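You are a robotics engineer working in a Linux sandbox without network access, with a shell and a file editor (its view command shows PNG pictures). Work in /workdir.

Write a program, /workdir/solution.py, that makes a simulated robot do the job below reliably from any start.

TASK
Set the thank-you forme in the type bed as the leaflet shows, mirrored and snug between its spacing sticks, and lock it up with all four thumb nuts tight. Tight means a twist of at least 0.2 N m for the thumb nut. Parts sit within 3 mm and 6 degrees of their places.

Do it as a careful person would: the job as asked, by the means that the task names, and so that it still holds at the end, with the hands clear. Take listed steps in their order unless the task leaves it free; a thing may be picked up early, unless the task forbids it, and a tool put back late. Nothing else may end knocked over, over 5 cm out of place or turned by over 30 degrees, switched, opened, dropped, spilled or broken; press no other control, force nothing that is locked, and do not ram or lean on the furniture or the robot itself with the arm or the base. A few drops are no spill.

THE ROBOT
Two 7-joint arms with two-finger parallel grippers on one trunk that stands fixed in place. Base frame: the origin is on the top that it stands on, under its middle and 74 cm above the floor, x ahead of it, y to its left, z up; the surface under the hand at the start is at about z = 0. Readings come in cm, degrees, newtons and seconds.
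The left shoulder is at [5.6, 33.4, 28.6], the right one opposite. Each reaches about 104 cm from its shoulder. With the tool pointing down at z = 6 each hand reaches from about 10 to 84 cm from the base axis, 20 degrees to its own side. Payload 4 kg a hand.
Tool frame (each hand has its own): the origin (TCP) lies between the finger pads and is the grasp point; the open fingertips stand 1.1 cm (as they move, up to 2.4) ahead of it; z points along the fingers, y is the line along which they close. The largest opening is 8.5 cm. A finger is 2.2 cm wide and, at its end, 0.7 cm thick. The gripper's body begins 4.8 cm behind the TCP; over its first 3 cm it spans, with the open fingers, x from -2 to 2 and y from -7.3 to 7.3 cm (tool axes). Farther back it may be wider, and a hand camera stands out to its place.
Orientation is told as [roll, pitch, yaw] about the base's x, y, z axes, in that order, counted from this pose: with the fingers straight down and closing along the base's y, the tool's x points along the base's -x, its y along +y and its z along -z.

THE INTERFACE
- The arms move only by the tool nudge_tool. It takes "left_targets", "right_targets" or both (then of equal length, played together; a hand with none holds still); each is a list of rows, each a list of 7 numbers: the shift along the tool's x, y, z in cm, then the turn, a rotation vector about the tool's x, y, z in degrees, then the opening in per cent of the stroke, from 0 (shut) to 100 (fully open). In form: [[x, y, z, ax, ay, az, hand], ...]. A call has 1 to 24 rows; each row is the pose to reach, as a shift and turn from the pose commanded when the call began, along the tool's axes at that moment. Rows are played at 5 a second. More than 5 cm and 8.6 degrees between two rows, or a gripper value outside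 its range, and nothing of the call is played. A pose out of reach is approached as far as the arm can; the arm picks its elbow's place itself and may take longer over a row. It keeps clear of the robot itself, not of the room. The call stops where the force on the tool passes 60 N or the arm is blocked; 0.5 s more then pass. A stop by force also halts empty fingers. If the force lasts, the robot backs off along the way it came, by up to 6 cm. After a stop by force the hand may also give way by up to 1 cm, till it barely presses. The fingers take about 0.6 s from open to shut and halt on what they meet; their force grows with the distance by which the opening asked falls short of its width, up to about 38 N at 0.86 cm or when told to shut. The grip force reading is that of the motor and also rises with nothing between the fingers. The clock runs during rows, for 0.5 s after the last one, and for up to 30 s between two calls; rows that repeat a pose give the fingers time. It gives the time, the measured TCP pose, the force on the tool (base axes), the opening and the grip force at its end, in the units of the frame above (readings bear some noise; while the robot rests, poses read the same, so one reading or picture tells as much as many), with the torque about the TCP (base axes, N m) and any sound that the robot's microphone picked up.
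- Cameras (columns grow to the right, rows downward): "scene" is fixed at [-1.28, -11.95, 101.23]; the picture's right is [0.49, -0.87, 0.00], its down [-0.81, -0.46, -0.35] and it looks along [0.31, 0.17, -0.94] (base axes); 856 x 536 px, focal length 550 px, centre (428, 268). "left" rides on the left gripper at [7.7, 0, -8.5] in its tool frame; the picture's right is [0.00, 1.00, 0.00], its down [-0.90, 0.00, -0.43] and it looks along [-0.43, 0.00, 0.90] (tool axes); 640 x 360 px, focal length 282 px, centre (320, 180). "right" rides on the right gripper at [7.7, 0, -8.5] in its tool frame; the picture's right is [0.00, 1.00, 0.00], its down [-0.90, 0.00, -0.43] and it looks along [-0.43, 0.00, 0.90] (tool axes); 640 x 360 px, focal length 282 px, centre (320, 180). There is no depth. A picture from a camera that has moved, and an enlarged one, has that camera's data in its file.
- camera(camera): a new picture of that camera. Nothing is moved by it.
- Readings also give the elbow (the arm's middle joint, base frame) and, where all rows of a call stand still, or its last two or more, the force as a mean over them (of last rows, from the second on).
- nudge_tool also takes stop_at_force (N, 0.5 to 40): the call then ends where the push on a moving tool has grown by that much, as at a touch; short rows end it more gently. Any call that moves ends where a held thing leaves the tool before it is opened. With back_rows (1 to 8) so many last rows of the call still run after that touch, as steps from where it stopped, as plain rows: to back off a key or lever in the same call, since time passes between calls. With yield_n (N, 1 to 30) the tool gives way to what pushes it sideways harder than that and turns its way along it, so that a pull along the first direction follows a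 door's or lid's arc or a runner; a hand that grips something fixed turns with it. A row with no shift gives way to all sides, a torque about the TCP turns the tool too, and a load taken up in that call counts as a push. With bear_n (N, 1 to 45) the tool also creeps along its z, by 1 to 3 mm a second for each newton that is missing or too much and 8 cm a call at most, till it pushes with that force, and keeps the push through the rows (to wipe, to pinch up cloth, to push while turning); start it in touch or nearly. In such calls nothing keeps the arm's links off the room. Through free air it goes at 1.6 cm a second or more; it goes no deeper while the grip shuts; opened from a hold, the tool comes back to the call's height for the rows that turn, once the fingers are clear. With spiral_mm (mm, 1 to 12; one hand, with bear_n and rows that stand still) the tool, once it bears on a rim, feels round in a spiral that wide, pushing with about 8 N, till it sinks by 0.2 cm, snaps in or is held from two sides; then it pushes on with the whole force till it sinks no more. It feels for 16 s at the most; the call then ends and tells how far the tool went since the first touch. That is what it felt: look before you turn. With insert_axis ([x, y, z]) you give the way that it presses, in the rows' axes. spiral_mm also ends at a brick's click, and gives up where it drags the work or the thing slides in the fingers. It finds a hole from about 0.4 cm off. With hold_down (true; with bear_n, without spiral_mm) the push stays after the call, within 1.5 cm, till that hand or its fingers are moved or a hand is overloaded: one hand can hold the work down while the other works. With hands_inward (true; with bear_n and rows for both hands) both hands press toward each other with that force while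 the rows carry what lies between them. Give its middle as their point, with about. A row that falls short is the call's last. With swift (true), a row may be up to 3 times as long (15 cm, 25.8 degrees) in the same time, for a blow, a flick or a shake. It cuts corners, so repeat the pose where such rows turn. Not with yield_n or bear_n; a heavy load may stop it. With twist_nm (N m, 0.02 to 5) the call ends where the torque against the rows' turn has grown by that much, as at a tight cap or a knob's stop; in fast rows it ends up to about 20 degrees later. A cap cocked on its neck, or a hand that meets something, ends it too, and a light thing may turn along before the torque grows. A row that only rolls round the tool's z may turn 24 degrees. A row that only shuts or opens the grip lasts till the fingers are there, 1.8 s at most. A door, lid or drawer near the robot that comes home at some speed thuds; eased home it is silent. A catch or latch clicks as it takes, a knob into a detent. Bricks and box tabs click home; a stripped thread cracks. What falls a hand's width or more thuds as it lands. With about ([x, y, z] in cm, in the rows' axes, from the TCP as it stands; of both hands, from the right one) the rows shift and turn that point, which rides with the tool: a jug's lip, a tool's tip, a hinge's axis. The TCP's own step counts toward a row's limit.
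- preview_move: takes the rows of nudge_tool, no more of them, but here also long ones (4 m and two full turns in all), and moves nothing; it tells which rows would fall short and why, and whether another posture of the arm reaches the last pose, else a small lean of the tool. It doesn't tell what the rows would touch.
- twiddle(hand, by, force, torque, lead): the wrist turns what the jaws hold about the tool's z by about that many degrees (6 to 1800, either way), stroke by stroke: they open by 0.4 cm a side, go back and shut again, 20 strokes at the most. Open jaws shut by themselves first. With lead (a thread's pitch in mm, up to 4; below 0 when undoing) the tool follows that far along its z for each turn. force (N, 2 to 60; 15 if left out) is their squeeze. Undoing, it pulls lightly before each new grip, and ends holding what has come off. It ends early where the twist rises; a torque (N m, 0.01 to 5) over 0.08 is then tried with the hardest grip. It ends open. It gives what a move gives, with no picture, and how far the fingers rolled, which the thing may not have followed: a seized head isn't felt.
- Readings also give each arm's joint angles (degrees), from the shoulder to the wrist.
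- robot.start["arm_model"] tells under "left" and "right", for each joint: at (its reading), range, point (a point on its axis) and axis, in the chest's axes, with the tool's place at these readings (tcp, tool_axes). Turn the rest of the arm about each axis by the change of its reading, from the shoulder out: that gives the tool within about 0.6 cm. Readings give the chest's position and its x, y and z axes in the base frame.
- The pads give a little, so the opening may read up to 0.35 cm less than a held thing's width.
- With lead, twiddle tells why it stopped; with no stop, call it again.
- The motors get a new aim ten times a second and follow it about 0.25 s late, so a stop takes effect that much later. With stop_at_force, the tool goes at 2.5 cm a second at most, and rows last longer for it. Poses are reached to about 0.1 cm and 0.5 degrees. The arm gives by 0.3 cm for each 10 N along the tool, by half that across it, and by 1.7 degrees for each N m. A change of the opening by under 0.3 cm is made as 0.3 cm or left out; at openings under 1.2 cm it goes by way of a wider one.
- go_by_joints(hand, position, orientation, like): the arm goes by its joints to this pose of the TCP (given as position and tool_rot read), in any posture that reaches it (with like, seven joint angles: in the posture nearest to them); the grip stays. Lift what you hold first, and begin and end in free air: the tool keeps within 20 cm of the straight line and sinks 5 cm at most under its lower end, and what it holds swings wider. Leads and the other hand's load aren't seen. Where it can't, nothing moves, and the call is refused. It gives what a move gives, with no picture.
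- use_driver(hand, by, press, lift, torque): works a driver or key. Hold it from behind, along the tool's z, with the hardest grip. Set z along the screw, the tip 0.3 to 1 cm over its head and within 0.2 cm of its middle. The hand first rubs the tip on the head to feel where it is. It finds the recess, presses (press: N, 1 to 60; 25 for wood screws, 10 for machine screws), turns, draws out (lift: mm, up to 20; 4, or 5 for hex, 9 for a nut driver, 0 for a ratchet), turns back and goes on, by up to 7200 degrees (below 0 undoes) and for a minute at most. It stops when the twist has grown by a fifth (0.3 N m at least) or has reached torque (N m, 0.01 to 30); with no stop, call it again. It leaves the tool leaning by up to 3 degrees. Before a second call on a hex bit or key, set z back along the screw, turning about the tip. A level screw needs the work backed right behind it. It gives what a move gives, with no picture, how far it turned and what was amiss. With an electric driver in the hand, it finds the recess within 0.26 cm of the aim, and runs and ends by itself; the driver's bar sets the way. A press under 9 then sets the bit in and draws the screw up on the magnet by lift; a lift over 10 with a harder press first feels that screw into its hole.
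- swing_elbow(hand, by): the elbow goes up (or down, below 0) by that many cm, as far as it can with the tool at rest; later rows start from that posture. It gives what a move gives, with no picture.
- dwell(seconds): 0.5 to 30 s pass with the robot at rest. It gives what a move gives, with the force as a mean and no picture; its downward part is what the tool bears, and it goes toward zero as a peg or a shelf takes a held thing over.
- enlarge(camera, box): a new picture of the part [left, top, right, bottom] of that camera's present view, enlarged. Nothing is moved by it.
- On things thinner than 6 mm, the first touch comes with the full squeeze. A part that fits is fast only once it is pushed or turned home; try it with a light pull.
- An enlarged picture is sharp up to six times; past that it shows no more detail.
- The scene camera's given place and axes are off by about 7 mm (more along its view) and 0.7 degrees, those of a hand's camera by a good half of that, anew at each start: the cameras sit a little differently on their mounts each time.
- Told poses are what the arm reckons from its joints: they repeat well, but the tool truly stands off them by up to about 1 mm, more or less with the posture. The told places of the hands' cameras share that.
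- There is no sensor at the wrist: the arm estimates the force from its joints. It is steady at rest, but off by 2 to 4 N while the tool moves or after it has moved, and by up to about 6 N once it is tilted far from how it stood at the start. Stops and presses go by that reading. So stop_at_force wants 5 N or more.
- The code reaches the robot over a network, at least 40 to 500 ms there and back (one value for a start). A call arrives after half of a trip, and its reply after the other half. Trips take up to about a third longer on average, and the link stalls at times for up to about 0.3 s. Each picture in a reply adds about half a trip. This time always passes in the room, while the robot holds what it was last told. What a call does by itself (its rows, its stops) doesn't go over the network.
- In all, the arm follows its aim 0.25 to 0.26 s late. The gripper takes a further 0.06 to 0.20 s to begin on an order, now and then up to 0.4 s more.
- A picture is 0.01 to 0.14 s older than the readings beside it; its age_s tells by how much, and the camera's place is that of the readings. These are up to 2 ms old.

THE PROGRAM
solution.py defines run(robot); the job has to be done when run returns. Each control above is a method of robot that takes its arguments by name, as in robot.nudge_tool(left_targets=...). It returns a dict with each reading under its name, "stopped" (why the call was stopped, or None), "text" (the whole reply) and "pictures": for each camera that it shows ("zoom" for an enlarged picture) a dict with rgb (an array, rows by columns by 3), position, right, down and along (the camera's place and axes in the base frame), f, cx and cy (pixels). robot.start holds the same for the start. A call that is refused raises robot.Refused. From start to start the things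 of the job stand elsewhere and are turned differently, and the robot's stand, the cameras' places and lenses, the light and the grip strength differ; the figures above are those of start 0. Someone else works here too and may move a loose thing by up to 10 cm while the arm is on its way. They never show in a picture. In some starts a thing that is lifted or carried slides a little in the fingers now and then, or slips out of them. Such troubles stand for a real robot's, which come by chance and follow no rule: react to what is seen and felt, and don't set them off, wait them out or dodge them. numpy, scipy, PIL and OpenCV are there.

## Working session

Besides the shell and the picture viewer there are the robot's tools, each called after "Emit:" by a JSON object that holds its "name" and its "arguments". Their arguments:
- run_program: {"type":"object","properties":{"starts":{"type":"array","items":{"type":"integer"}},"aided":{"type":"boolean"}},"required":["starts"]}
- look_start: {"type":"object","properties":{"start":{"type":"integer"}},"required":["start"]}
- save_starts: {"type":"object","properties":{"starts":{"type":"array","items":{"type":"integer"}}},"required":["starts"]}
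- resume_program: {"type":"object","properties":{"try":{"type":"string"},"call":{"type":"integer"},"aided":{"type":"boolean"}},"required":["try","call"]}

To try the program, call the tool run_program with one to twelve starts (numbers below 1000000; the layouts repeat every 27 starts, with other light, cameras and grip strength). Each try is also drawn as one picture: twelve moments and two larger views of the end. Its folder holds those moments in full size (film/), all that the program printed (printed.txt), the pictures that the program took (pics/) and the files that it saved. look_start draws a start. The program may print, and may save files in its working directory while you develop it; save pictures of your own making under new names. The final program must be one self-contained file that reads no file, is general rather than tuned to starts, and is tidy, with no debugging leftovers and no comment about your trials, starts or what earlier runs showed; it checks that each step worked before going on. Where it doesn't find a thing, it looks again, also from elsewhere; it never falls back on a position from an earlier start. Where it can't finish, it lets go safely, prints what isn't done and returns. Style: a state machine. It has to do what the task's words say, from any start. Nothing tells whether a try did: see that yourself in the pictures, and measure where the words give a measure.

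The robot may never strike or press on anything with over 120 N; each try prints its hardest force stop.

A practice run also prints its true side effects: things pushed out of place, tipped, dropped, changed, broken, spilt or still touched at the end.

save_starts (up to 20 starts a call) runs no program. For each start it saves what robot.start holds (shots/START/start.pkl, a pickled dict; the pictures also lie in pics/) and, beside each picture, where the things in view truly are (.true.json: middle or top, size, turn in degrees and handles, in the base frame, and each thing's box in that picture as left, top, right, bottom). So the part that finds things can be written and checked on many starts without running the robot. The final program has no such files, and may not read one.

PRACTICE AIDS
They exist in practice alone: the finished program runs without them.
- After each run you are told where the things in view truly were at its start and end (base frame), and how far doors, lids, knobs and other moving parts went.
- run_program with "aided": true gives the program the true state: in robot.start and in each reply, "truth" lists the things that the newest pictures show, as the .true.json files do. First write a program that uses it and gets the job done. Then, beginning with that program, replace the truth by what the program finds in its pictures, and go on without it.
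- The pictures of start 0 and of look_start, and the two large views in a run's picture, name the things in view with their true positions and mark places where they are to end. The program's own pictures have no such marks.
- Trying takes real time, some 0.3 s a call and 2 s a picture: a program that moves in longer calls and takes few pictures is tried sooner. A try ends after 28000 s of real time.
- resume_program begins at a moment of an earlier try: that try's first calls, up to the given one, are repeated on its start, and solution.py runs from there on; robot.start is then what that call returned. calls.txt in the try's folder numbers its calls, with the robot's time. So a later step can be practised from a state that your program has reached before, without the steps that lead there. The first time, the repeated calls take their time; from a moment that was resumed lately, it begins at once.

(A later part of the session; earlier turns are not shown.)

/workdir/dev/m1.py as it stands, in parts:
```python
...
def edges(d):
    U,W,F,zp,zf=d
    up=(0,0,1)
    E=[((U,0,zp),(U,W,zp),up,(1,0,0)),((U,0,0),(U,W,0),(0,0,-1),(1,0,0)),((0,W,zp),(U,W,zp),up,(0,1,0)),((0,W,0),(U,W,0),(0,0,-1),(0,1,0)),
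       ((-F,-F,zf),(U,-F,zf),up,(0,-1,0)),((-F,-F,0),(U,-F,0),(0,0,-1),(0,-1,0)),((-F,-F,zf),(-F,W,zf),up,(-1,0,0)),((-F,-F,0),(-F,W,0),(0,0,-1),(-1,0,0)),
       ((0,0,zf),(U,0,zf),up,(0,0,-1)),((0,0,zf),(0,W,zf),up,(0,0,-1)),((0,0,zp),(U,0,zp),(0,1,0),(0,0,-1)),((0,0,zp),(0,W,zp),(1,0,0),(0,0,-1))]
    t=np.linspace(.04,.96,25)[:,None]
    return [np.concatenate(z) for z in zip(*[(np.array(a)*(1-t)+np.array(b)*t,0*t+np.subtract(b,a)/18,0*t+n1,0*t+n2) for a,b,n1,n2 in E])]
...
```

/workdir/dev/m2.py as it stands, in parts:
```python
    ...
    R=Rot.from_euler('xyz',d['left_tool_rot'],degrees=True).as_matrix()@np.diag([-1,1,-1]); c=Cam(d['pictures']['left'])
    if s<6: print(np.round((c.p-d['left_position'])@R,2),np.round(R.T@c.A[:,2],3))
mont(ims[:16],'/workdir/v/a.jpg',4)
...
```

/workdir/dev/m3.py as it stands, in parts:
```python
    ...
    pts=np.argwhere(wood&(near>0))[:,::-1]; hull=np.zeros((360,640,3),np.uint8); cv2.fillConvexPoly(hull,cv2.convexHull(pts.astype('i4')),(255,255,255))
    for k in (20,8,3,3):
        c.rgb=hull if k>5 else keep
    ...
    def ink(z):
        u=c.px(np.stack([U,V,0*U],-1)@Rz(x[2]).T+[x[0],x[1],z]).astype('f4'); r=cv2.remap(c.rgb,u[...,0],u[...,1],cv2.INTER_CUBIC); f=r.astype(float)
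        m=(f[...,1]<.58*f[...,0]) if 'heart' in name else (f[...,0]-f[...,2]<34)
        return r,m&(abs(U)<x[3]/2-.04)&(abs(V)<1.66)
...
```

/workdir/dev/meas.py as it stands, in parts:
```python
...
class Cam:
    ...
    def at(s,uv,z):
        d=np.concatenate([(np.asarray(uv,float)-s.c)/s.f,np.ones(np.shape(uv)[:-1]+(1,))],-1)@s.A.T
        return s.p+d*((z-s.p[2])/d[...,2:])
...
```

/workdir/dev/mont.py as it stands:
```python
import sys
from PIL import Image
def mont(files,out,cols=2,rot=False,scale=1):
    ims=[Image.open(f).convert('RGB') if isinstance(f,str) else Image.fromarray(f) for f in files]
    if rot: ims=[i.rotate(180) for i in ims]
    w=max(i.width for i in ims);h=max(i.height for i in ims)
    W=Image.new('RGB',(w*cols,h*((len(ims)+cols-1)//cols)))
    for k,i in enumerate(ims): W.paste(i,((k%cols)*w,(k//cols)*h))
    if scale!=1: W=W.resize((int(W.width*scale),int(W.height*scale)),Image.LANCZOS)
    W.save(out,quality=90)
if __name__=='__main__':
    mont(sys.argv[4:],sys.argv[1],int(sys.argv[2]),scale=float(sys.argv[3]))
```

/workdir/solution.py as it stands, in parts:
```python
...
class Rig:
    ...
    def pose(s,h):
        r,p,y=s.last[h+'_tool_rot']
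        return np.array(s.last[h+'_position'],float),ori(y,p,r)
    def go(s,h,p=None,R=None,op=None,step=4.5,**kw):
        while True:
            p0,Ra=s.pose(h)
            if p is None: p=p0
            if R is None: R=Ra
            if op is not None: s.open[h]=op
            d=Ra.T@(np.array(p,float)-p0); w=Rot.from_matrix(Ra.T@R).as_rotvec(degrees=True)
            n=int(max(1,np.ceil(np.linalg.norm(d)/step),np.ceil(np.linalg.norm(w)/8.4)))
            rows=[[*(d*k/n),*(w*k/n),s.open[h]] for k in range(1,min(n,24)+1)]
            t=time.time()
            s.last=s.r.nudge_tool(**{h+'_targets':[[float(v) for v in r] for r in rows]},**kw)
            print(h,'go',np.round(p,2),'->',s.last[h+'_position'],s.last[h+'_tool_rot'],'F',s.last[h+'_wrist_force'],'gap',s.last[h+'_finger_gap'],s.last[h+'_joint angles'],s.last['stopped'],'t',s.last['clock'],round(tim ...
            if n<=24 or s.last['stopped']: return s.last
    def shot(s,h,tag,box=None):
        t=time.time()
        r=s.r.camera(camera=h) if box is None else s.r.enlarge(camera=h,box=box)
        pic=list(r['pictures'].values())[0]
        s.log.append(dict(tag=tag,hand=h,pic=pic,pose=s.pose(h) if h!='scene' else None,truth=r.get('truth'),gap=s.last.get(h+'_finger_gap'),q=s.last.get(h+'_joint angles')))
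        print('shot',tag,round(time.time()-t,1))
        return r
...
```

View /workdir/v/b.jpg

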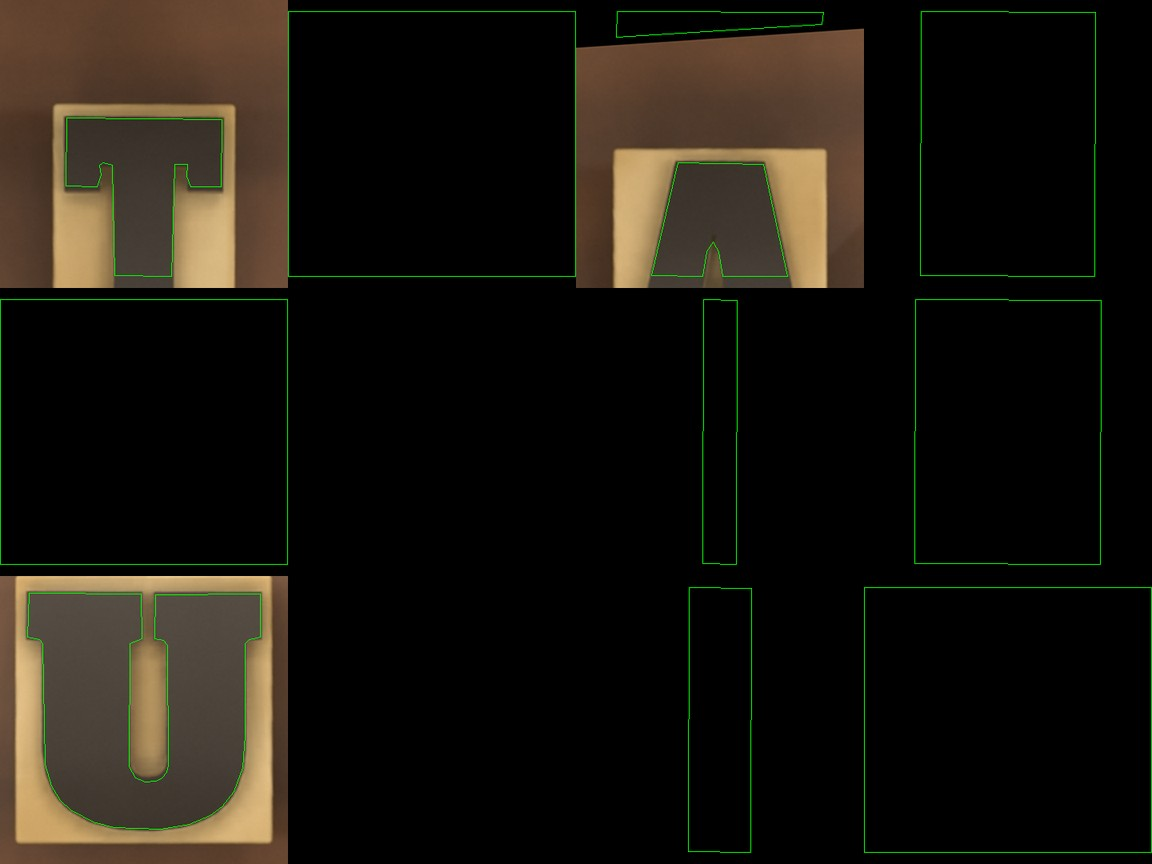

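```bash
cd /workdir/dev; python3 - <<'E'
s=open('m3.py').read()
a=s.index("    for k in (20,8,3,3)"); b=s.index("    S=100")
s=s[:a]+"""    (cx,cy),(w,h),an=cv2.minAreaRect(c.at(pts,2.5)[:,:2].astype('f4'))
    k=round((x[2]-an)/90); x=np.r_[cx,cy,an+90*k,(w,h) if k%2==0 else (h,w)]
"""+s[b:]
s=s.replace("(f[...,0]-f[...,2]<34)","(f[...,0]-f[...,2]<27)")
open('m3.py','w').write(s)
E
python3 m3.py
```

```text
T [33.37, 30.79, 90.85, 2.32, 3.42] -97,-148 -98,-64 -60,-63 -57,-90 -41,-93 -38,-86 -36,79 -39,87 -54,89 -54,145 51,147 52,90 35,85 36,-90 40,-94 55,-91 55,-67 59,-63 95,-63 96,-145
H [40.16, 42.94, 271.02, 2.83, 3.43] 120,-148 9,-147 8,-90 20,-88 24,-74 24,-28 20,-24 -15,-24 -24,-28 -23,-84 -9,-91 -11,-148 -123,-146 -123,-92 -108,-85 -107,76 -110,90 -122,94 -120,147 -9,145 -8,95 -24,90 -24,30 -19,21 19,21 24,28 24,90 10,93 8,98 11,146 121,145 122,93 112,91 107,81 106,37 107,-80 110,-88 122,-91
A [26.45, 24.64, 93.88, 2.73, 3.43] -53,-147 -103,76 -109,87 -118,90 -118,145 -19,147 -17,93 -19,88 -36,83 -33,57 -23,51 8,51 15,56 18,84 1,89 3,146 116,146 117,90 104,83 54,-145 | -9,-55 -1,-39 6,9 -3,15 -21,14 -24,9 -17,-40
N [26.27, 36.68, 90.83, 2.53, 3.44] -106,-147 -108,-95 -102,-94 -96,-83 -96,85 -108,90 -108,145 -34,145 -34,89 -44,84 -45,0 -40,-17 31,146 93,147 94,-75 97,-90 106,-95 105,-146 33,-145 32,-95 44,-89 43,-31 37,-12 19,-43 -25,-146
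K [40.45, 24.9, 268.97, 2.63, 3.44] -111,-148 -113,-92 -99,-86 -98,82 -104,93 -112,94 -111,145 -9,144 -8,94 -22,89 -21,45 -9,34 2,50 39,145 111,146 113,93 103,91 98,85 51,-30 54,-40 98,-89 111,-92 111,-146 11,-148 8,-90 23,-84 -4,-49 -19,-38 -21,-84 -8,-91 -8,-146
heart [33.18, 42.81, 86.85, 2.18, 3.43] -62,-91 -81,-76 -89,-63 -93,-44 -90,-23 -80,-3 -18,63 -3,91 0,92 14,66 79,-4 90,-32 88,-61 76,-80 65,-89 50,-94 35,-94 22,-89 0,-68 -18,-86 -31,-93 -51,-94
Y [40.24, 36.92, 90.99, 2.98, 3.43] -129,-148 -131,-96 -117,-89 -47,46 -47,83 -52,88 -64,89 -64,145 63,147 65,89 48,83 48,45 116,-90 129,-97 128,-146 27,-146 26,-95 36,-88 28,-59 14,-31 2,-51 -9,-83 -9,-92 1,-96 -1,-147
O [26.37, 30.68, 92.86, 2.42, 3.42] -6,-148 -33,-143 -60,-130 -75,-115 -87,-96 -97,-68 -101,-45 -103,28 -99,59 -91,87 -71,120 -57,132 -40,141 -21,146 10,147 29,144 54,133 73,116 86,95 94,73 100,42 101,-36 90,-85 82,-103 60,-129 38,-141 21,-146 | 4,-90 15,-82 20,-60 19,62 15,76 8,82 -3,84 -15,77 -22,58 -22,-70 -14,-86
U [33.45, 24.77, 270.84, 3.29, 3.43] -143,-148 -145,-93 -131,-91 -126,-86 -125,55 -119,84 -103,112 -70,135 -38,144 1,147 57,140 77,132 95,120 113,97 123,66 126,-86 129,-90 142,-91 145,-94 145,-145 15,-146 14,-91 26,-89 30,-84 31,67 29,76 19,86 -3,88 -16,79 -20,69 -19,-86 -4,-91 -4,-145 -20,-148
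heart2 [26.18, 42.71, 274.85, 2.18, 3.44] -64,-90 -81,-76 -88,-64 -92,-46 -89,-22 -79,-2 -68,12 -18,63 -6,81 -3,91 1,92 18,63 68,12 80,-4 88,-20 92,-40 88,-63 72,-84 49,-94 25,-89 17,-84 2,-66 -1,-66 -18,-85 -30,-92 -50,-94
E [33.28, 36.81, 90.86, 2.22, 3.42] -91,-147 -93,-95 -82,-90 -79,-72 -80,85 -93,90 -93,145 90,147 90,29 35,28 32,84 27,88 -4,85 -4,16 20,11 20,-21 -4,-28 -5,-76 -1,-94 29,-93 35,-40 90,-40 91,-146
R [40.37, 30.9, 87.93, 3.08, 3.43] -134,-147 -136,-96 -125,-94 -118,-83 -118,80 -122,88 -136,91 -135,146 2,145 2,90 -18,87 -21,82 -20,21 -12,18 11,23 23,38 27,147 133,147 134,90 122,88 118,83 117,49 111,30 104,21 85,11 87,4 108,-16 119,-48 118,-89 103,-121 76,-140 47,-147 | -17,-94 11,-92 22,-80 22,-39 19,-32 6,-23 -14,-23 -21,-28 -21,-90
```

View /workdir/v/b.jpg

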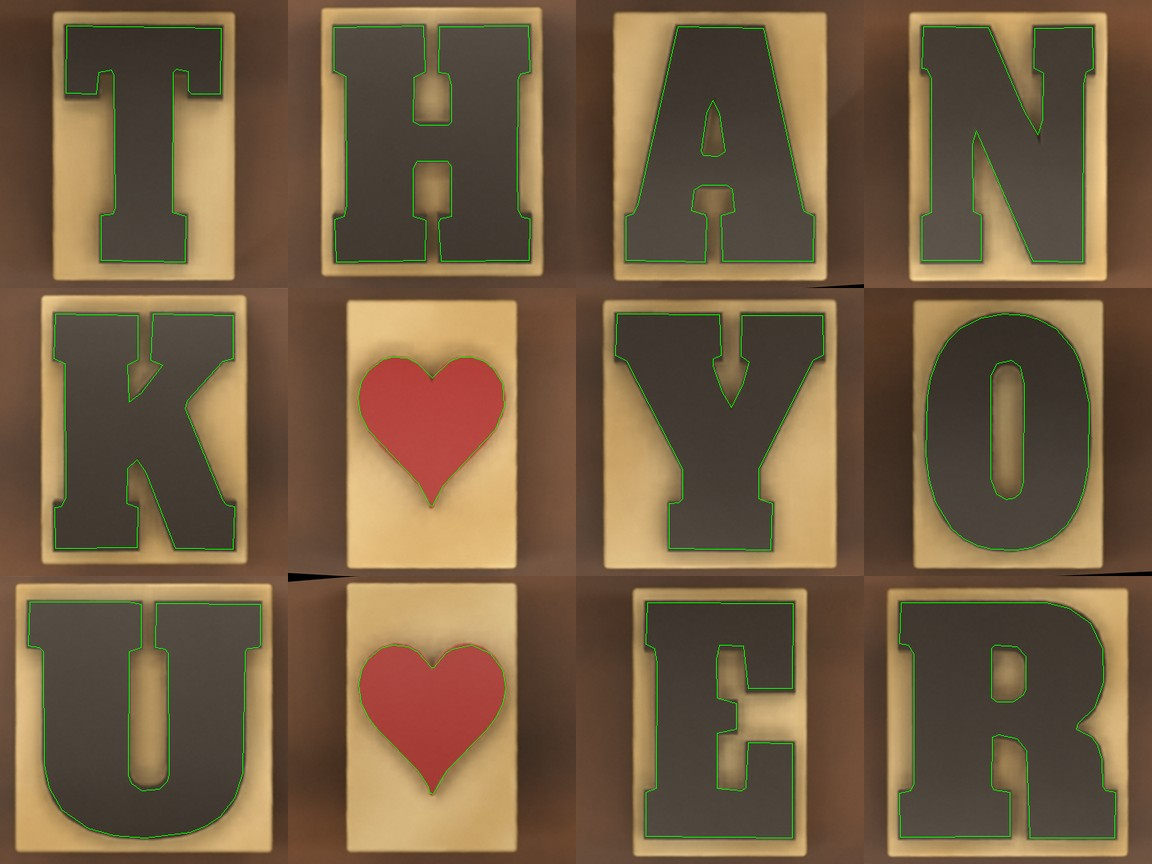

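```bash
cd /workdir/dev; cat > p1_model.py <<'E'
"""Sets the thank-you forme in the type bed and locks it up.

The hand cameras are calibrated on the bed. The parts are then found by colour and glyph and
put in one by one in the leaflet's order. Lengths are in cm, angles in degrees, and poses are
4 x 4 matrices. The bed's frame lies on the table under the inner corner of its two fences,
with x along the lines of type and y from the head of the forme to its foot.
"""
from dataclasses import dataclass
from itertools import product

import cv2
import numpy as np
from numpy.linalg import inv, norm
from scipy.ndimage import gaussian_filter1d
from scipy.spatial.transform import Rotation


class Trouble(Exception):
    """A step did not go as planned."""


# ---------------------------------------------------------------- poses

def shift(x=0.0, y=0.0, z=0.0):
    pose = np.eye(4)
    pose[:3, 3] = x, y, z
    return pose


def turn(x=0.0, y=0.0, z=0.0):
    pose = np.eye(4)
    pose[:3, :3] = cv2.Rodrigues(np.radians([float(x), float(y), float(z)]))[0]
    return pose


def motion(six):
    return shift(*six[:3]) @ turn(*six[3:6])


def between(a, b):
    """The shift and rotation vector from pose a to pose b, in a's axes."""
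    step = inv(a) @ b
    return np.r_[step[:3, 3], Rotation.from_matrix(step[:3, :3]).as_rotvec(degrees=True)]


def apply(pose, points):
    return np.asarray(points, float) @ pose[:3, :3].T + pose[:3, 3]


def heading(vector):
    return np.degrees(np.arctan2(vector[1], vector[0]))


def wrap(angle):
    return (angle + 180) % 360 - 180


def apart(a, b):
    """The level distance between two poses."""
    return norm(a[:2, 3] - b[:2, 3])


def box_distance(points, pose, size):
    """Signed distances of points from a box."""
    out = np.abs(apply(inv(pose), points)) - np.asarray(size) / 2
    return norm(np.maximum(out, 0), axis=-1) + np.minimum(out.max(axis=-1), 0)


# ---------------------------------------------------------------- the parts

PLATE_Z, FENCE_Z, STUD_Z, CASE_Z = 1.0, 2.19, 3.4, 0.5
BED_X, BED_Y, FENCE = 18.6, 16.085, 1.385
BED_MIDDLE = np.array([(BED_X - FENCE) / 2, (BED_Y - FENCE) / 2, PLATE_Z])
STUDS = [(16.81, 2.1), (16.81, 8.5), (9.71, 14.26), (3.31, 14.26)]
BAR_HOLES = [(-3.2, 1.2), (3.2, 1.2)]
SORT_DEPTH, SORT_HEIGHT, RELIEF = 3.4, 2.3, 0.3
LINES = [["T", "H", "A", "N", "K"], ["heart", "Y", "O", "U", "heart"]]

# Each sort's width, and its glyph's outline and counter as x,y pairs in tenths of a millimetre.
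GLYPHS = {
    "T": (2.3, "-99,-149 99,-149 99,-60 56,-60 56,-91 38,-91 38,89 55,89 55,149 -55,149 -55,89 "
               "-38,89 -38,-91 -56,-91 -56,-60 -99,-60"),
    "H": (2.8, "-123,-149 -8,-149 -8,-89 -23,-89 -23,-27 23,-27 23,-89 8,-89 8,-149 123,-149 "
               "123,-89 108,-89 108,89 123,89 123,149 8,149 8,89 23,89 23,23 -23,23 -23,89 -8,89 "
               "-8,149 -123,149 -123,89 -108,89 -108,-89 -123,-89"),
    "A": (2.7, "-54,-149 55,-149 106,89 119,89 119,149 1,149 1,89 19,89 14,53 -31,53 -36,89 "
               "-17,89 -17,149 -119,149 -119,89 -106,89|-9,-66 -24,13 7,13"),
    "N": (2.5, "-108,-149 -24,-149 43,12 43,-89 32,-89 32,-149 108,-149 108,-89 95,-89 95,149 "
               "31,149 -43,-30 -43,89 -32,89 -32,149 -108,149 -108,89 -96,89 -96,-89 -108,-89"),
    "K": (2.6, "-113,-149 -7,-149 -7,-89 -20,-89 -20,-32 25,-89 9,-89 9,-149 113,-149 113,-89 "
               "99,-89 51,-32 101,89 113,89 113,149 39,149 -7,28 -20,45 -20,89 -7,89 -7,149 "
               "-113,149 -113,89 -99,89 -99,-89 -113,-89"),
    "Y": (2.95, "-131,-149 2,-149 2,-89 -9,-89 14,-32 36,-89 26,-89 26,-149 131,-149 131,-89 "
                "117,-89 49,46 49,89 66,89 66,149 -65,149 -65,89 -48,89 -48,46 -118,-89 -131,-89"),
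    "O": (2.4, "0,-150 32,-145 60,-131 82,-104 96,-68 103,-24 103,24 96,68 82,104 60,131 32,145 "
               "0,150 -32,145 -60,131 -82,104 -96,68 -103,24 -103,-24 -96,-68 -82,-104 -60,-131 "
               "-32,-145|0,-85 -14,-79 -20,-62 -20,62 -14,79 0,85 14,79 20,62 20,-62 14,-79"),
    "U": (3.25, "-146,-149 -3,-149 -3,-89 -18,-89 -18,68 -10,82 6,86 22,82 30,68 30,-89 14,-89 "
                "14,-149 146,-149 146,-89 127,-89 126,56 114,97 94,123 57,142 0,149 -50,143 "
                "-90,125 -113,97 -126,56 -127,-89 -146,-89"),
    "E": (2.2, "-93,-149 92,-149 92,-37 33,-37 33,-92 -3,-92 -3,-24 22,-24 22,17 -3,17 -3,87 "
               "33,87 33,28 92,28 92,149 -93,149 -93,89 -80,89 -80,-89 -93,-89"),
    "R": (3.05, "-136,-149 47,-149 78,-141 104,-121 119,-89 120,-48 109,-15 80,10 106,21 118,49 "
                "119,89 135,89 135,149 26,149 23,38 11,24 -19,20 -19,89 3,89 3,149 -136,149 "
                "-136,89 -119,89 -119,-89 -136,-89|-20,-91 -20,-24 8,-24 22,-36 22,-80 10,-91"),
    "heart": (2.15, "0,-66 19,-87 42,-95 65,-89 83,-73 92,-44 89,-22 78,-1 17,64 0,96 -17,64 "
                    "-78,-1 -89,-22 -92,-44 -83,-73 -65,-89 -42,-95 -19,-87"),
}

# Weights on log R, G, B whose sum falls on leaving a surface of that colour.
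RED, BLUE, BRASS = (1, -1, 0), (-1, 0, 1), (0, 1, -1)
WOOD, DARK, STEEL = (-0.3, 1.6, -1), (0, -1, 0), (-1, -0.5, 1)


def rectangle(x, y):
    return np.array([(-x, -y), (x, -y), (x, y), (-x, y)]) / 2


def circle(radius, centre=(0, 0), corners=20):
    angles = np.arange(corners) * 2 * np.pi / corners
    return np.c_[np.cos(angles), np.sin(angles)] * radius / np.cos(np.pi / corners) + centre


def edge(a, b, face, other_face, outward, contrast, pitch):
    """Sample rows of an edge that shows when just one of its two faces is toward the camera."""
    a, b = np.array(a, float), np.array(b, float)
    count = max(1, round(norm(b - a) / pitch))
    return [(a + (b - a) * (k + 0.5) / count, (b - a) / norm(b - a), face, other_face, outward,
             contrast) for k in range(count)]


def walls(outline):
    """The ends and the outward normal of each side of an anticlockwise outline."""
    return [(a, b, np.array([b[1] - a[1], a[0] - b[0], 0]) / norm(b - a))
            for a, b in zip(outline, np.roll(outline, -1, axis=0))]


def prism(outline, low, high, contrast, pitch, uprights=True):
    """The edges that can make up the silhouette of an extruded outline."""
    up = np.array([0, 0, 1.0])
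    rows, sides = [], walls(outline)
    for k, (a, b, wall) in enumerate(sides):
        rows += edge((*a, high), (*b, high), up, wall, wall + up, contrast, pitch)
        rows += edge((*a, low), (*b, low), -up, wall, wall - up, contrast, pitch)
        if uprights:
            before = sides[k - 1][2]
            rows += edge((*a, low), (*a, high), before, wall, before + wall, contrast, pitch)
    return rows


def hole(centre, radius, z):
    return [row for a, b, wall in walls(circle(radius, centre))
            for row in edge((*a, z), (*b, z), (0, 0, z), (0, 0, 0), wall, (-1, 0, 0), 1)]


@dataclass(eq=False)
class Shape:
    name: str
    kind: str
    size: np.ndarray
    edges: np.ndarray
    glyph: tuple = ()

    def __post_init__(self):
        self.size, self.edges = np.array(self.size, float), np.array(self.edges, float)
        self.corners = np.array(list(product((-0.5, 0.5), repeat=3))) * self.size


def sort_shape(name):
    width, text = GLYPHS[name]
    glyph = tuple(np.array([pair.split(",") for pair in ring.split()], float) / 100
                  for ring in text.split("|"))
    top = SORT_HEIGHT / 2
    rows = prism(rectangle(width, SORT_DEPTH), -top, top - RELIEF, WOOD, 0.25)
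    for ring in glyph:
        rows += prism(ring, top - RELIEF, top, RED if name == "heart" else DARK, 0.15, False)
    return Shape(name, "sort", (width, SORT_DEPTH, SORT_HEIGHT), rows, glyph)


def bed_shape():
    size = np.array([BED_X + FENCE, BED_Y + FENCE, 2 * PLATE_Z])
    rows = []
    for a, b, wall in walls(rectangle(*size[:2]) + BED_MIDDLE[:2]):
        for z, up in ((0, -1), (FENCE_Z if wall.sum() < 0 else PLATE_Z, 1)):
            rows += edge((*a, z), (*b, z), (0, 0, up), wall, wall + (0, 0, up), STEEL, 0.4)
    return Shape("bed", "bed", size, rows)


BED = bed_shape()
SORTS = {name: sort_shape(name) for name in GLYPHS}
STICK = Shape("spacing stick", "stick", (13, 1.2, 1.4),
              prism(rectangle(13, 1.2), -0.7, 0.7, BLUE, 0.15))
BAR = Shape("lock bar", "bar", (10.4, 5, 1.3),
            prism(rectangle(10.4, 5), -0.65, 0.65, RED, 0.3)
            + [row for centre in BAR_HOLES for row in hole(centre, 0.33, 0.65)])
NUT = Shape("thumb nut", "nut", (2.45, 2.45, 1.6),
            prism(circle(1.225, corners=48), -0.8, 0.8, BRASS, 0.3) + hole((0, 0), 0.29, 0.8))

# The fences and studs as boxes in the bed's frame.
BED_BOXES = [(shift(BED_MIDDLE[0], -FENCE / 2), (BED.size[0], FENCE, 2 * FENCE_Z)),
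             (shift(-FENCE / 2, BED_MIDDLE[1]), (FENCE, BED.size[1], 2 * FENCE_Z)),
             *((shift(*stud), (0.6, 0.6, 2 * STUD_Z)) for stud in STUDS)]


@dataclass(eq=False)
class Thing:
    shape: Shape
    pose: np.ndarray
    quality: float = 0.0


@dataclass(eq=False)
class Slot:
    """A part's place in the bed's frame."""
    label: str
    shape: Shape
    pose: np.ndarray
    filled: bool = False
    tight: bool = False
    tries: int = 0


def leaflet_slots():
    """The places of all parts, in the order of the leaflet's steps."""
    slots, y = [], 0.0
    for number, line in enumerate(LINES + [[]], 1):
        slots.append(Slot(f"spacing stick {number}", STICK,
                          shift(*(STICK.size / 2 + (0, y, PLATE_Z)))))
        x, y = 0.0, y + STICK.size[1]
        for name in line:
            shape = SORTS[name]
            slots.append(Slot(f"{name} in line {number}", shape,
                              shift(*(shape.size / 2 + (x, y, PLATE_Z)))))
            x += shape.size[0]
        y += SORT_DEPTH
    for label, studs, yaw in (("side", STUDS[:2], -90), ("foot", STUDS[2:], 0)):
        over_studs = shift(*np.mean(studs, axis=0), PLATE_Z + BAR.size[2] / 2)
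        slots.append(Slot(f"{label} lock bar", BAR,
                          over_studs @ turn(z=yaw) @ shift(y=-BAR_HOLES[0][1])))
    for number, stud in enumerate(STUDS, 1):
        slots.append(Slot(f"thumb nut {number}", NUT,
                          shift(*stud, PLATE_Z + BAR.size[2] + NUT.size[2] / 2)))
    return slots


# ---------------------------------------------------------------- the hand

DOWN = turn(y=180)
CAMERA = shift(7.7, 0, -8.5) @ turn(y=-25.5) @ turn(z=90)
PICTURE, FOCAL = np.array([640, 360]), 282
STROKE = 8.5


def fingertip(gap):
    """How far the fingertips stand ahead of the TCP at this opening."""
    return np.sqrt(5.75 ** 2 - (gap / 2 - 0.55) ** 2) - 3.32


def finger_hulls(gap):
    """Corner points of the convex pieces of both fingers, in the tool's frame."""
    y, z = gap / 2, fingertip(gap)
    pieces = [[(1.1, y, z), (1.1, y + 0.75, z), (1.1, y, z - 3.8), (1.1, y + 0.75, z - 3.8)],
              [(0.8, y + 0.7, z - 1.6), (1.4, y, z - 3.8), (1.4, y + 2.6, z - 3.8)],
              [(2, y, z - 3.8), (2, y + 2.8, z - 3.8), (2, 0, -6), (2, 7.3, -6)]]
    return [np.array([(front * x, side * y, z) for x, y, z in piece for front in (-1, 1)])
            for piece in pieces for side in (-1, 1)]


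E
cat > p2_vision.py <<'E'
# ---------------------------------------------------------------- seeing

GOOD_FIT = 0.6


class View:
    """A hand camera's picture with the camera's pose."""

    def __init__(self, picture, gap, mount_error, table_colour):
        told = shift(*picture["position"])
        told[:3, :3] = np.transpose([picture["right"], picture["down"], picture["along"]])
        self.pose = told @ mount_error
        self.f = picture["f"]
        self.centre = np.array([picture["cx"], picture["cy"]]) - 0.5
        self.rgb = np.asarray(picture["rgb"], np.float32)
        self.table_colour = table_colour
        self.clear = np.pad(np.ones(np.subtract(self.rgb.shape[:2], 4), np.uint8), 2)
        for hull in finger_hulls(gap - 0.1):
            corners = self.pixels(apply(inv(CAMERA @ mount_error), hull))
            cv2.fillConvexPoly(self.clear, cv2.convexHull(corners.astype(np.int32)), 0)

    def pixels(self, local):
        return self.centre + self.f * local[..., :2] / np.maximum(local[..., 2:], 0.1)

    def project(self, points):
        return self.pixels(apply(inv(self.pose), points))

    def ground(self, pixels, z):
        """Where the rays through these pixels meet the level z."""
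        flat = (np.asarray(pixels, float) - self.centre) / self.f
        rays = np.concatenate([flat, np.ones_like(flat[..., :1])], -1) @ self.pose[:3, :3].T
        return self.pose[:3, 3] + rays * (z - self.pose[2, 3]) / np.minimum(rays[..., 2:], -0.05)

    def shows(self, points):
        return sample(self.clear, self.project(points)[None])[0] > 0

    def log_colour(self):
        return np.log(cv2.GaussianBlur(self.rgb, (0, 0), 0.8) + 4)

    def mask(self, kind):
        """The pixels that have the colour of this kind of thing, judged against the table's."""
        colour = self.log_colour() - self.table_colour
        red, yellow = colour[..., 0] - colour[..., 1], colour[..., 1] - colour[..., 2]
        light = colour[..., 1] - np.percentile(colour[..., 1], 75)
        masks = {"bar": red > 0.55,
                 "stick": (red < -0.33) & (yellow < -0.28),
                 "nut": (yellow > 0.55) & (red > 0.1) & (red < 0.55),
                 "sort": (yellow > 0.15) & (red > -0.03) & (red < 0.25),
                 "bed": (red + yellow < -0.1) & (red > -0.33) & (light < -0.25),
                 "table": (np.abs(red) < 0.1) & (np.abs(yellow) < 0.14) & (light > -0.6)}
        return masks[kind].astype(np.uint8) & self.clear

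    def blobs(self, kind, z):
        """The rectangle round each patch of a kind's colour at level z: pose, length, width."""
        mask = cv2.morphologyEx(self.mask(kind), cv2.MORPH_OPEN, np.ones((3, 3), np.uint8))
        for contour in cv2.findContours(mask, cv2.RETR_EXTERNAL, cv2.CHAIN_APPROX_NONE)[0]:
            outline = self.ground(contour[:, 0], z)[:, :2].astype(np.float32)
            centre, (length, width), yaw = cv2.minAreaRect(outline)
            if width > length:
                length, width, yaw = width, length, yaw + 90
            if cv2.contourArea(outline) > max(1.5, 0.45 * length * width):
                yield shift(*centre, z) @ turn(z=yaw), length, width


def sample(image, pixels):
    pixels = np.clip(pixels, -9, 9999).astype(np.float32)
    return cv2.remap(image, pixels[..., 0], pixels[..., 1], cv2.INTER_LINEAR)


def find_edges(shape, view, local, reach):
    """Looks across each visible edge of a shape, posed in the camera's frame, for its image.

    Returns the edge points, the pixels found, the normals there, whether an edge was
    found at all, and the picture's scale in pixels to the cm."""
    points, along, face, other_face, outward, contrast = shape.edges.transpose(1, 0, 2)
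    sight = inv(local)[:3, 3] - points
    pixels = view.pixels(apply(local, points))
    shown = ((sight * face).sum(1) > 0) != ((sight * other_face).sum(1) > 0)
    shown &= sample(view.clear, pixels[None])[0] > 0
    if shown.sum() < 12:
        return None
    points, pixels = points[shown], pixels[shown]
    tangent = view.pixels(apply(local, points + 0.01 * along[shown])) - pixels
    tangent /= norm(tangent, axis=1, keepdims=True) + 1e-12
    normal = tangent[:, ::-1] * (1, -1)
    outside = view.pixels(apply(local, points + 0.01 * outward[shown])) - pixels
    normal *= np.sign((normal * outside).sum(1))[:, None]

    scale = view.f / np.median(apply(local, points)[:, 2])
    radius = np.clip(reach * scale, 2.5, 60)
    steps = np.arange(-radius - 3, radius + 3.1, 0.5)
    across = pixels[:, None] + normal[:, None] * steps[:, None]
    profile = np.mean([sample(view.rgb, across + k * tangent[:, None]) for k in (-1, 0, 1)], axis=0)
    slope = gaussian_filter1d(profile, 1.6, axis=1, order=1)
    fall = -(gaussian_filter1d(np.log(profile + 8), 2, axis=1, order=1)
             * contrast[shown, None]).sum(2) * sample(view.clear, across)
    gate = np.clip(2 * fall / (np.abs(fall).max(1, keepdims=True) + 1e-6), 0, 1)
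    score = norm(slope, axis=2) * gate
    best = np.argmax((score * np.exp(-0.5 * (steps / radius) ** 2))[:, 5:-5], axis=1) + 5
    rows = np.arange(len(best))
    before, peak, after = (score[rows, best + k] for k in (-1, 0, 1))
    fine = np.clip((after - before) / np.maximum(2 * (2 * peak - before - after), 1e-6), -1, 1)
    found = pixels + normal * (steps[best] + 0.5 * fine)[:, None]
    return points, found, normal, (fall[rows, best] > 0.012) & (peak > 0.8), scale


def fit_edges(shape, views, local_pose, spread, reach):
    """Finds the x for which the shape at local_pose(x, view) best meets the pictures' edges.

    spread is how far each part of x is expected to be from zero. Also returns the share of
    the edges that are met."""
    spread = np.asarray(spread, float)
    x = np.zeros(len(spread))
    for radius in np.geomspace(reach, 0.06, 6):
        marks = [(view, find_edges(shape, view, local_pose(x, view), radius)) for view in views]
        marks = [(view, *mark) for view, mark in marks if mark]
        if not marks:
            return x, 0.0

        def misses(guess):
            return np.concatenate([
                ((view.pixels(apply(local_pose(guess, view), points)) - found) * normal).sum(1)
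                for view, points, found, normal, _, _ in marks])

        real = np.concatenate([mark[4] for mark in marks])
        scale = np.mean([mark[5] for mark in marks])
        for _ in range(4):
            miss = misses(x)
            slopes = np.transpose([(misses(x + step) - miss) * 1e3 for step in np.diag(spread) / 1e3])
            weight = real / (1 + (miss / max(0.6, radius * scale / 3)) ** 2) * 60 * len(marks) / len(miss)
            weighted = slopes.T * weight
            x = x - spread * np.linalg.solve(weighted @ slopes + np.eye(len(x)),
                                             weighted @ miss + x / spread)
    return x, float(np.mean(real / (1 + (misses(x) / max(1.2, 0.045 * scale)) ** 4)))


LYING = (1, 1, 0.02, 0.05, 0.05, 10)
ANY_LEVEL = (1, 1, 0.5, 3, 3, 10)


def fit(shape, pose, views, spread=LYING, reach=0.5):
    """The thing of this shape that the views show near the given pose."""
    x, quality = fit_edges(shape, views, lambda x, view: inv(view.pose) @ pose @ motion(x),
                           spread, reach)
    return Thing(shape, pose @ motion(x), quality)


def best_fit(shape, poses, views, spread=LYING, reach=0.5):
    return max((fit(shape, pose, views, spread, reach) for pose in poses),
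               key=lambda thing: thing.quality)


def find_bed(view):
    """The bed's pose, or None. Its studs, which stand out on the plate, tell which way it lies."""
    def stud_contrast(pose):
        patches = [apply(pose, np.add(list(product(np.linspace(-0.6, 0.6, 9), repeat=2)), stud)
                         @ np.eye(2, 3) + (0, 0, STUD_Z - 0.8)) for stud in STUDS]
        return np.median([sample(spots, view.project(patch)[None]).max() for patch in patches])

    spots = cv2.morphologyEx(view.log_colour()[..., 2], cv2.MORPH_TOPHAT, np.ones((11, 11)))
    for pose, length, width in view.blobs("bed", PLATE_Z):
        if 17 < length < 25 and 14 < width < 23:
            beds = [fit(BED, pose @ turn(z=yaw) @ shift(*-BED_MIDDLE), [view],
                        (2, 2, 0.5, 0.4, 0.4, 10), 1.5) for yaw in range(0, 360, 90)]
            poses = [bed.pose for bed in beds if bed.quality > GOOD_FIT]
            best = max(poses, key=stud_contrast, default=None)
            if best is not None and stud_contrast(best) > 0.2:
                return shift(*best[:2, 3]) @ turn(z=heading(best[:, 0]))
    return None


def find_plain_parts(view, floor):
    """The sticks, bars and nuts that lie flat. floor(pose) is the level that they lie on."""
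    things = []
    for shape in (STICK, BAR, NUT):
        for pose, length, width in view.blobs(shape.kind, shape.size[2] / 2):
            if -1 < length - shape.size[0] < 2.2 and -0.6 < width - shape.size[1] < 2:
                pose[:3, 3] = view.ground(view.project(pose[:3, 3]), floor(pose) + pose[2, 3])
                ways = [pose, pose @ turn(z=180)] if shape is BAR else [pose]
                things.append(best_fit(shape, ways, [view]))
    return [thing for thing in things if thing.quality > GOOD_FIT]


def face_picture(shape, scale):
    """A sort's face, wood bright and glyph dark, at so many pixels to the cm."""
    size = np.floor(shape.size[:2] * scale).astype(int)
    face = np.ones(size[::-1] * 8, np.float32)
    cv2.fillPoly(face, [np.round((ring * scale + size / 2) * 8 - 0.5).astype(np.int32)
                        for ring in shape.glyph], 0)
    return cv2.GaussianBlur(cv2.resize(face, tuple(size), interpolation=cv2.INTER_AREA), (0, 0), 0.6)


def find_sorts(view, centre, radius, floor, scale=9):
    """The sorts that stand face up within a radius, told apart by their glyphs."""
    level = floor(shift(*centre[:2])) + SORT_HEIGHT - RELIEF / 2
    ticks = np.arange(-radius - 2, radius + 2, 1 / scale)
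    grid = np.stack([*np.meshgrid(ticks, ticks), np.zeros((len(ticks),) * 2)], -1)
    green = cv2.GaussianBlur(view.rgb[..., 1], (0, 0), 0.4 * view.f / view.pose[2, 3] / scale)
    faces = {shape: face_picture(shape, scale) for shape in SORTS.values()}
    wood = view.mask("sort").astype(np.float32)
    matches = []
    for yaw in range(0, 180, 5):
        plane = shift(*centre[:2], level) @ turn(z=yaw)
        pixels = view.pixels(apply(inv(view.pose) @ plane, grid))
        plan = sample(green, pixels)
        wooden = cv2.blur(sample(wood, pixels), (3 * scale,) * 2) > 0.06
        if not wooden.any():
            continue
        for (shape, face), half_turns in product(faces.items(), (0, 1)):
            score = cv2.matchTemplate(plan, np.rot90(face, 2 * half_turns).copy(), cv2.TM_CCOEFF_NORMED)
            for row, column in np.argwhere((score > 0.55) & (score == cv2.dilate(score, None))):
                if wooden[row + face.shape[0] // 2, column + face.shape[1] // 2]:
                    y, x = ticks[[row, column]] + (np.array(face.shape) - 1) / 2 / scale
                    matches.append(Thing(shape, plane @ shift(x, y) @ turn(z=180 * half_turns),
                                         score[row, column]))
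    matches.sort(key=lambda match: -match.quality)
    things = []
    while matches:
        first, rivals = matches[0], {}
        for match in matches:
            if apart(match.pose, first.pose) < 1 and match.quality > first.quality - 0.12:
                rivals.setdefault((match.shape, match.pose[:3, 0] @ first.pose[:3, 0] > 0), match)
        matches = [match for match in matches if apart(match.pose, first.pose) > 2]
        fits = []
        for match in list(rivals.values())[:4]:
            pose = match.pose.copy()
            base = floor(pose)
            pose[:3, 3] = view.ground(view.project(pose[:3, 3]), base + SORT_HEIGHT - RELIEF / 2)
            pose[2, 3] = base + SORT_HEIGHT / 2
            thing = fit(match.shape, pose, [view], reach=0.15)
            fits.append((thing.quality + match.quality, thing))
        things.append(max(fits, key=lambda pair: pair[0])[1])
    return [thing for thing in things if thing.quality > GOOD_FIT]


E
cat > p3_arm.py <<'E'
# ---------------------------------------------------------------- moving

SHOULDERS = {"left": np.array([6, 33, 28.6]), "right": np.array([6, -33, 28.6])}
WRIST = (0, 0, -31)
WRIST_REACH = (25.8, 71.8)
ROLL_MARGIN = 14

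# Balls that cover the hand, in the tool's frame: x, y, z, radius.
HAND_BALLS = np.array([(0, 0, 0, 1.5), (0, 3.2, -2.5, 2.2), (0, -3.2, -2.5, 2.2),
                       (0, 4.8, -6.3, 2.5), (0, -4.8, -6.3, 2.5), (0, 0, -9, 4), (0, 0, -15, 4.7),
                       (0, 0, -22, 4.7), (0, 0, -30, 6), (8, 0, -9.5, 3.2),
                       (5.5, 2.5, -17, 3), (5.5, -2.5, -17, 3)])
# The robot's mast, its foot, its bracket and the arms' columns: pose, size, rounding.
ROBOT_BOXES = [(shift(), (0, 0, 200), 3), (shift(), (0, 0, 8), 5.3), (shift(-1.5, 0, 9), (18, 5.5, 3), 0),
               *((shift(*shoulder[:2]), (0, 0, 60), 5.5) for shoulder in SHOULDERS.values())]
# The room that the leaflet on its stand and the wall behind it may take, in the bed's frame.
ROOM_BOXES = [(shift(10, -9) @ turn(x=31) @ shift(0, -5, 15), (54, 10, 31), 0),
              (shift(0, -86), (400, 100, 400), 0)]


def lean_and_yaw(tool):
    """Splits a tool's orientation into a turn about the vertical and a lean that follows it."""
    axis = np.cross((0, 0, -1), tool[:3, 2])
    lean = axis / (norm(axis) + 1e-12) * np.degrees(np.arctan2(norm(axis), -tool[2, 2]))
    return lean, heading(-(turn(*-lean) @ tool)[:, 0])


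def raised(pose, height):
    return shift(z=height) @ pose


class Rig:
    """The robot with its newest readings."""

    def __init__(self, robot):
        self.robot = robot
        self.readings = robot.start
        self.obstacles = list(ROBOT_BOXES)
        self.arms = [Arm(self, "left"), Arm(self, "right")]

    def call(self, control, **arguments):
        try:
            reply = getattr(self.robot, control)(**arguments)
        except self.robot.Refused as refusal:
            raise Trouble(f"{control} was refused: {refusal}") from refusal
        if "left_position" in reply:
            self.readings = reply
        return reply


class Arm:
    def __init__(self, rig, name):
        self.rig, self.name = rig, name
        self.shoulder = SHOULDERS[name]
        self.side = np.sign(self.shoulder[1])
        self.opening = self.gap
        self.parked = False
        self.mount_error = np.eye(4)
        self.table_colour = None

    def reading(self, name):
        return np.array(self.rig.readings[f"{self.name}_{name}"], float)

    @property
    def other(self):
        return next(arm for arm in self.rig.arms if arm is not self)

    @property
    def gap(self):
        return float(self.reading("finger_gap"))

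    @property
    def pose(self):
        roll, pitch, yaw = self.reading("tool_rot")
        return shift(*self.reading("position")) @ turn(z=yaw) @ turn(y=pitch) @ turn(x=roll) @ DOWN

    def bearing(self, tool):
        return heading(apply(tool, WRIST) - self.shoulder)

    def roll(self, tool):
        """The last joint's turn from its middle at this pose, with the elbow up."""
        return wrap(lean_and_yaw(tool)[1] - self.bearing(tool) - 180)

    def clearance(self, tool):
        """The least distance of the hand and forearm from the robot, the leaflet and the wall."""
        forearm = np.linspace(self.shoulder, apply(tool, WRIST), 8)[3:] + (0, 0, 8)
        centres = np.vstack([apply(tool, HAND_BALLS[:, :3]), forearm])
        radii = np.r_[HAND_BALLS[:, 3], [4.5] * len(forearm)]
        gaps = [box_distance(centres, pose, size) - rounding
                for pose, size, rounding in self.rig.obstacles]
        return np.min(np.array(gaps) - radii)

    def reaches(self, tool):
        stretch = norm(apply(tool, WRIST) - self.shoulder)
        return (WRIST_REACH[0] < stretch < WRIST_REACH[1] and abs(self.bearing(tool)) < 115
                and norm((apply(tool, WRIST) - self.shoulder)[:2]) > 22
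                and abs(self.roll(tool)) < 180 - ROLL_MARGIN and self.clearance(tool) > 0.5)

    def rows(self, poses):
        here = self.pose
        return {f"{self.name}_targets": [[*between(here, pose).tolist(), 100 * self.opening / STROKE]
                                         for pose in poses]}

    def play(self, poses, **options):
        """Runs through the poses and comes to rest. Returns why it stopped early, or None."""
        for first in range(0, len(poses), 20):
            part = poses[first:first + 20]
            reply = self.rig.call("nudge_tool", **self.rows(part + part[-1:] * 2), **options)
            if reply["stopped"]:
                return reply["stopped"]
        return None

    def line(self, *goals, step=2.0, **options):
        """Goes straight to each goal in turn. Returns why it stopped early, or None."""
        poses = [self.pose]
        for goal in goals:
            start, way = poses[-1], between(poses[-1], goal)
            count = int(max(norm(way[:3]) / step, norm(way[3:]) / 7)) + 1
            poses += [start @ motion(way * (k + 1) / count) for k in range(count)]
        return self.play(poses[1:], **options)

    def feel(self, goal, force=6, step=0.4):
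        """Goes straight toward the goal, and tells whether a touch ended the move."""
        return bool(self.line(goal, step=step, stop_at_force=force))

    def settle(self, goal, within=0.025):
        """Corrects the small error that a move leaves."""
        for _ in range(5):
            error = between(self.pose, goal)
            if norm(error[:2]) < within and abs(error[2]) < 2 * within and norm(error[3:]) < 8 * within:
                break
            self.line(goal)

    def set_fingers(self, opening):
        opening = float(np.clip(opening, 0, STROKE))
        if opening != self.opening:
            self.opening = opening
            self.play([self.pose])

    def sweep(self, start, start_roll, goal, step):
        """Poses from start to goal that keep off the shoulder and the last joint's stops."""
        (lean_a, yaw_a), (lean_b, _) = lean_and_yaw(start), lean_and_yaw(goal)
        wrist_a, wrist_b = apply(start, WRIST) - self.shoulder, apply(goal, WRIST) - self.shoulder
        nearest = min(norm(wrist_a[:2]), norm(wrist_b[:2]), WRIST_REACH[0] + 1)
        poses, last = [start], start
        for part in np.linspace(0, 1, 241)[1:]:
            wrist = wrist_a + (wrist_b - wrist_a) * part
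            wrist[:2] *= max(1, nearest / norm(wrist[:2]))
            yaw = heading(wrist) + 180 + start_roll + (self.roll(goal) - start_roll) * part
            pose = (shift(*(self.shoulder + wrist)) @ turn(*(lean_a + (lean_b - lean_a) * part))
                    @ turn(z=yaw) @ DOWN @ inv(shift(*WRIST)))
            pose[2, 3] = start[2, 3] + (goal[2, 3] - start[2, 3]) * part
            way = between(poses[-1], pose)
            if norm(way[:3]) > step or norm(way[3:]) > 7.5:
                poses.append(last)
            last = pose
        return poses[1:] + [goal]

    def route(self, goal, step):
        """A clear way to the goal: straight, or else round by the open table ahead."""
        start = self.pose
        joint = -self.side * self.reading("joint angles")[6]
        roll = joint + wrap(self.roll(start) - joint)
        needed = min(0.3, self.clearance(start) - 0.2)
        direct = self.sweep(start, roll, goal, step)
        if min(map(self.clearance, direct)) > needed:
            return direct
        middle = (start[:3, 3] + goal[:3, 3]) / 2
        for pull, rise in product((0.5, 1), (0, 10)):
            hub = shift(*(middle + pull * ((28, self.side * 10, middle[2]) - middle) + (0, 0, rise)))
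            ends = [np.clip(self.roll(end) + self.bearing(end) - self.bearing(hub), -160, 160)
                    for end in (start, goal)]
            a, b = (hub @ turn(z=self.bearing(hub) + 180 + end) @ DOWN for end in ends)
            poses = (self.sweep(start, roll, a, step) + self.sweep(a, ends[0], b, step)
                     + self.sweep(b, ends[1], goal, step))
            if min(map(self.clearance, poses)) > needed:
                return poses
        raise Trouble("there is no clear way for the arm")

    def travel(self, goal, step=4.5):
        """Goes through free air to the goal, with the other arm out of the way."""
        if not self.other.parked:
            self.other.park()
        self.parked = False
        self.fly(goal, step)

    def fly(self, goal, step=4.5):
        self.raise_elbow()
        for _ in range(2):
            stopped = self.play(self.route(goal, step))
            if stopped:
                raise Trouble(stopped)
            self.raise_elbow()
            error = between(self.pose, goal)
            if norm(error[:3]) < 0.6 and norm(error[3:]) < 3:
                return
        raise Trouble("the arm fell short")

    def raise_elbow(self):
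        """Brings the elbow back over the line from shoulder to wrist if it has drifted off."""
        along = (apply(self.pose, WRIST) - self.shoulder)[:2]
        elbow = (self.reading("elbow") - self.shoulder)[:2]
        if abs(along[0] * elbow[1] - along[1] * elbow[0]) / norm(along) > 10:
            self.rig.call("swing_elbow", hand=self.name, by=30)

    def park(self):
        """Folds the arm away on its own side."""
        poses = [shift(*self.shoulder[:2], 20) @ turn(z=self.side * bearing) @ shift(29)
                 @ turn(z=180 + roll) @ DOWN for bearing in (70, 45, 20, 0, -20)
                 for roll in sorted((-110, 0, 110), key=lambda roll: abs(roll - self.roll(self.pose)))]
        self.fly(next((pose for pose in poses if self.reaches(pose)), poses[-1]))
        self.parked = True

    def look(self, points=None):
        """Takes a picture, enlarged to the given points if there are any."""
        if points is None:
            picture = self.rig.call("camera", camera=self.name)["pictures"][self.name]
        else:
            local = apply(inv(self.pose @ CAMERA @ self.mount_error), points)
            pixels = np.clip(PICTURE / 2 + FOCAL * local[:, :2] / np.maximum(local[:, 2:], 1), 0, PICTURE)
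            half = PICTURE / 2 * np.clip(((np.ptp(pixels, axis=0) + 24) / PICTURE).max(), 0.2, 1)
            centre = np.clip((pixels.min(0) + pixels.max(0)) / 2, half, PICTURE - half)
            box = np.round(np.r_[centre - half, centre + half]).astype(int).tolist()
            picture = self.rig.call("enlarge", camera=self.name, box=box)["pictures"]["zoom"]
        view = View(picture, self.gap, self.mount_error, self.table_colour)
        if view.table_colour is None:
            colours = view.log_colour()[view.clear > 0]
            view.table_colour = np.median(colours[colours[:, 1] > np.median(colours[:, 1])]
                                          @ (np.eye(3) - [[0], [1], [0]]), axis=0)
        return view


E
cat > p4_job.py <<'E'
# ---------------------------------------------------------------- the job

# Where to look for parts, in the bed's frame.
SURVEY = [(36, 10), (8, 32), (-14, 6), (-16, 28), (-37, 26), (-36, 2)]


def around(point, radius):
    return np.add(point, np.c_[circle(radius, corners=8), np.zeros(8)])


class Job:
    def __init__(self, robot):
        self.rig = Rig(robot)
        self.arm = self.rig.arms[0]
        self.bed = None
        self.slots = leaflet_slots()
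        self.things = []

    def floor(self, pose):
        return PLATE_Z if self.in_bed(pose) else 0.0

    def in_bed(self, pose, margin=0.0):
        return bool(np.all(np.abs((inv(self.bed) @ pose)[:2, 3] - BED_MIDDLE[:2]) < BED.size[:2] / 2 + margin))

    def look_at(self, point, height, arms=None, yaws=range(0, 360, 30)):
        """Brings a camera over the point, as squarely as the arms allow."""
        options = []
        for arm, yaw, lean, ahead, aside in product(arms or self.rig.arms, yaws, (0, 12, -12, 24, -24),
                                                    (0.2, 0.5), (0, 0.35, -0.35)):
            outward = heading(point - arm.shoulder)
            attitude = turn(z=outward) @ turn(y=lean) @ turn(z=yaw - outward) @ DOWN
            sight = apply(turn(z=yaw), (ahead, aside, -1))
            x, y, z = sight @ (attitude @ CAMERA)[:3, :3]
            if abs(x / z) < 0.55 and -0.3 < y / z < 0.1:
                tool = shift(*(point - sight * height - apply(attitude, CAMERA[:3, 3]))) @ attitude
                cost = (60 * norm(sight[:2]) + abs(lean) + 15 * (arm is not self.arm)
                        + abs(arm.roll(tool) - arm.roll(arm.pose)) / 20)
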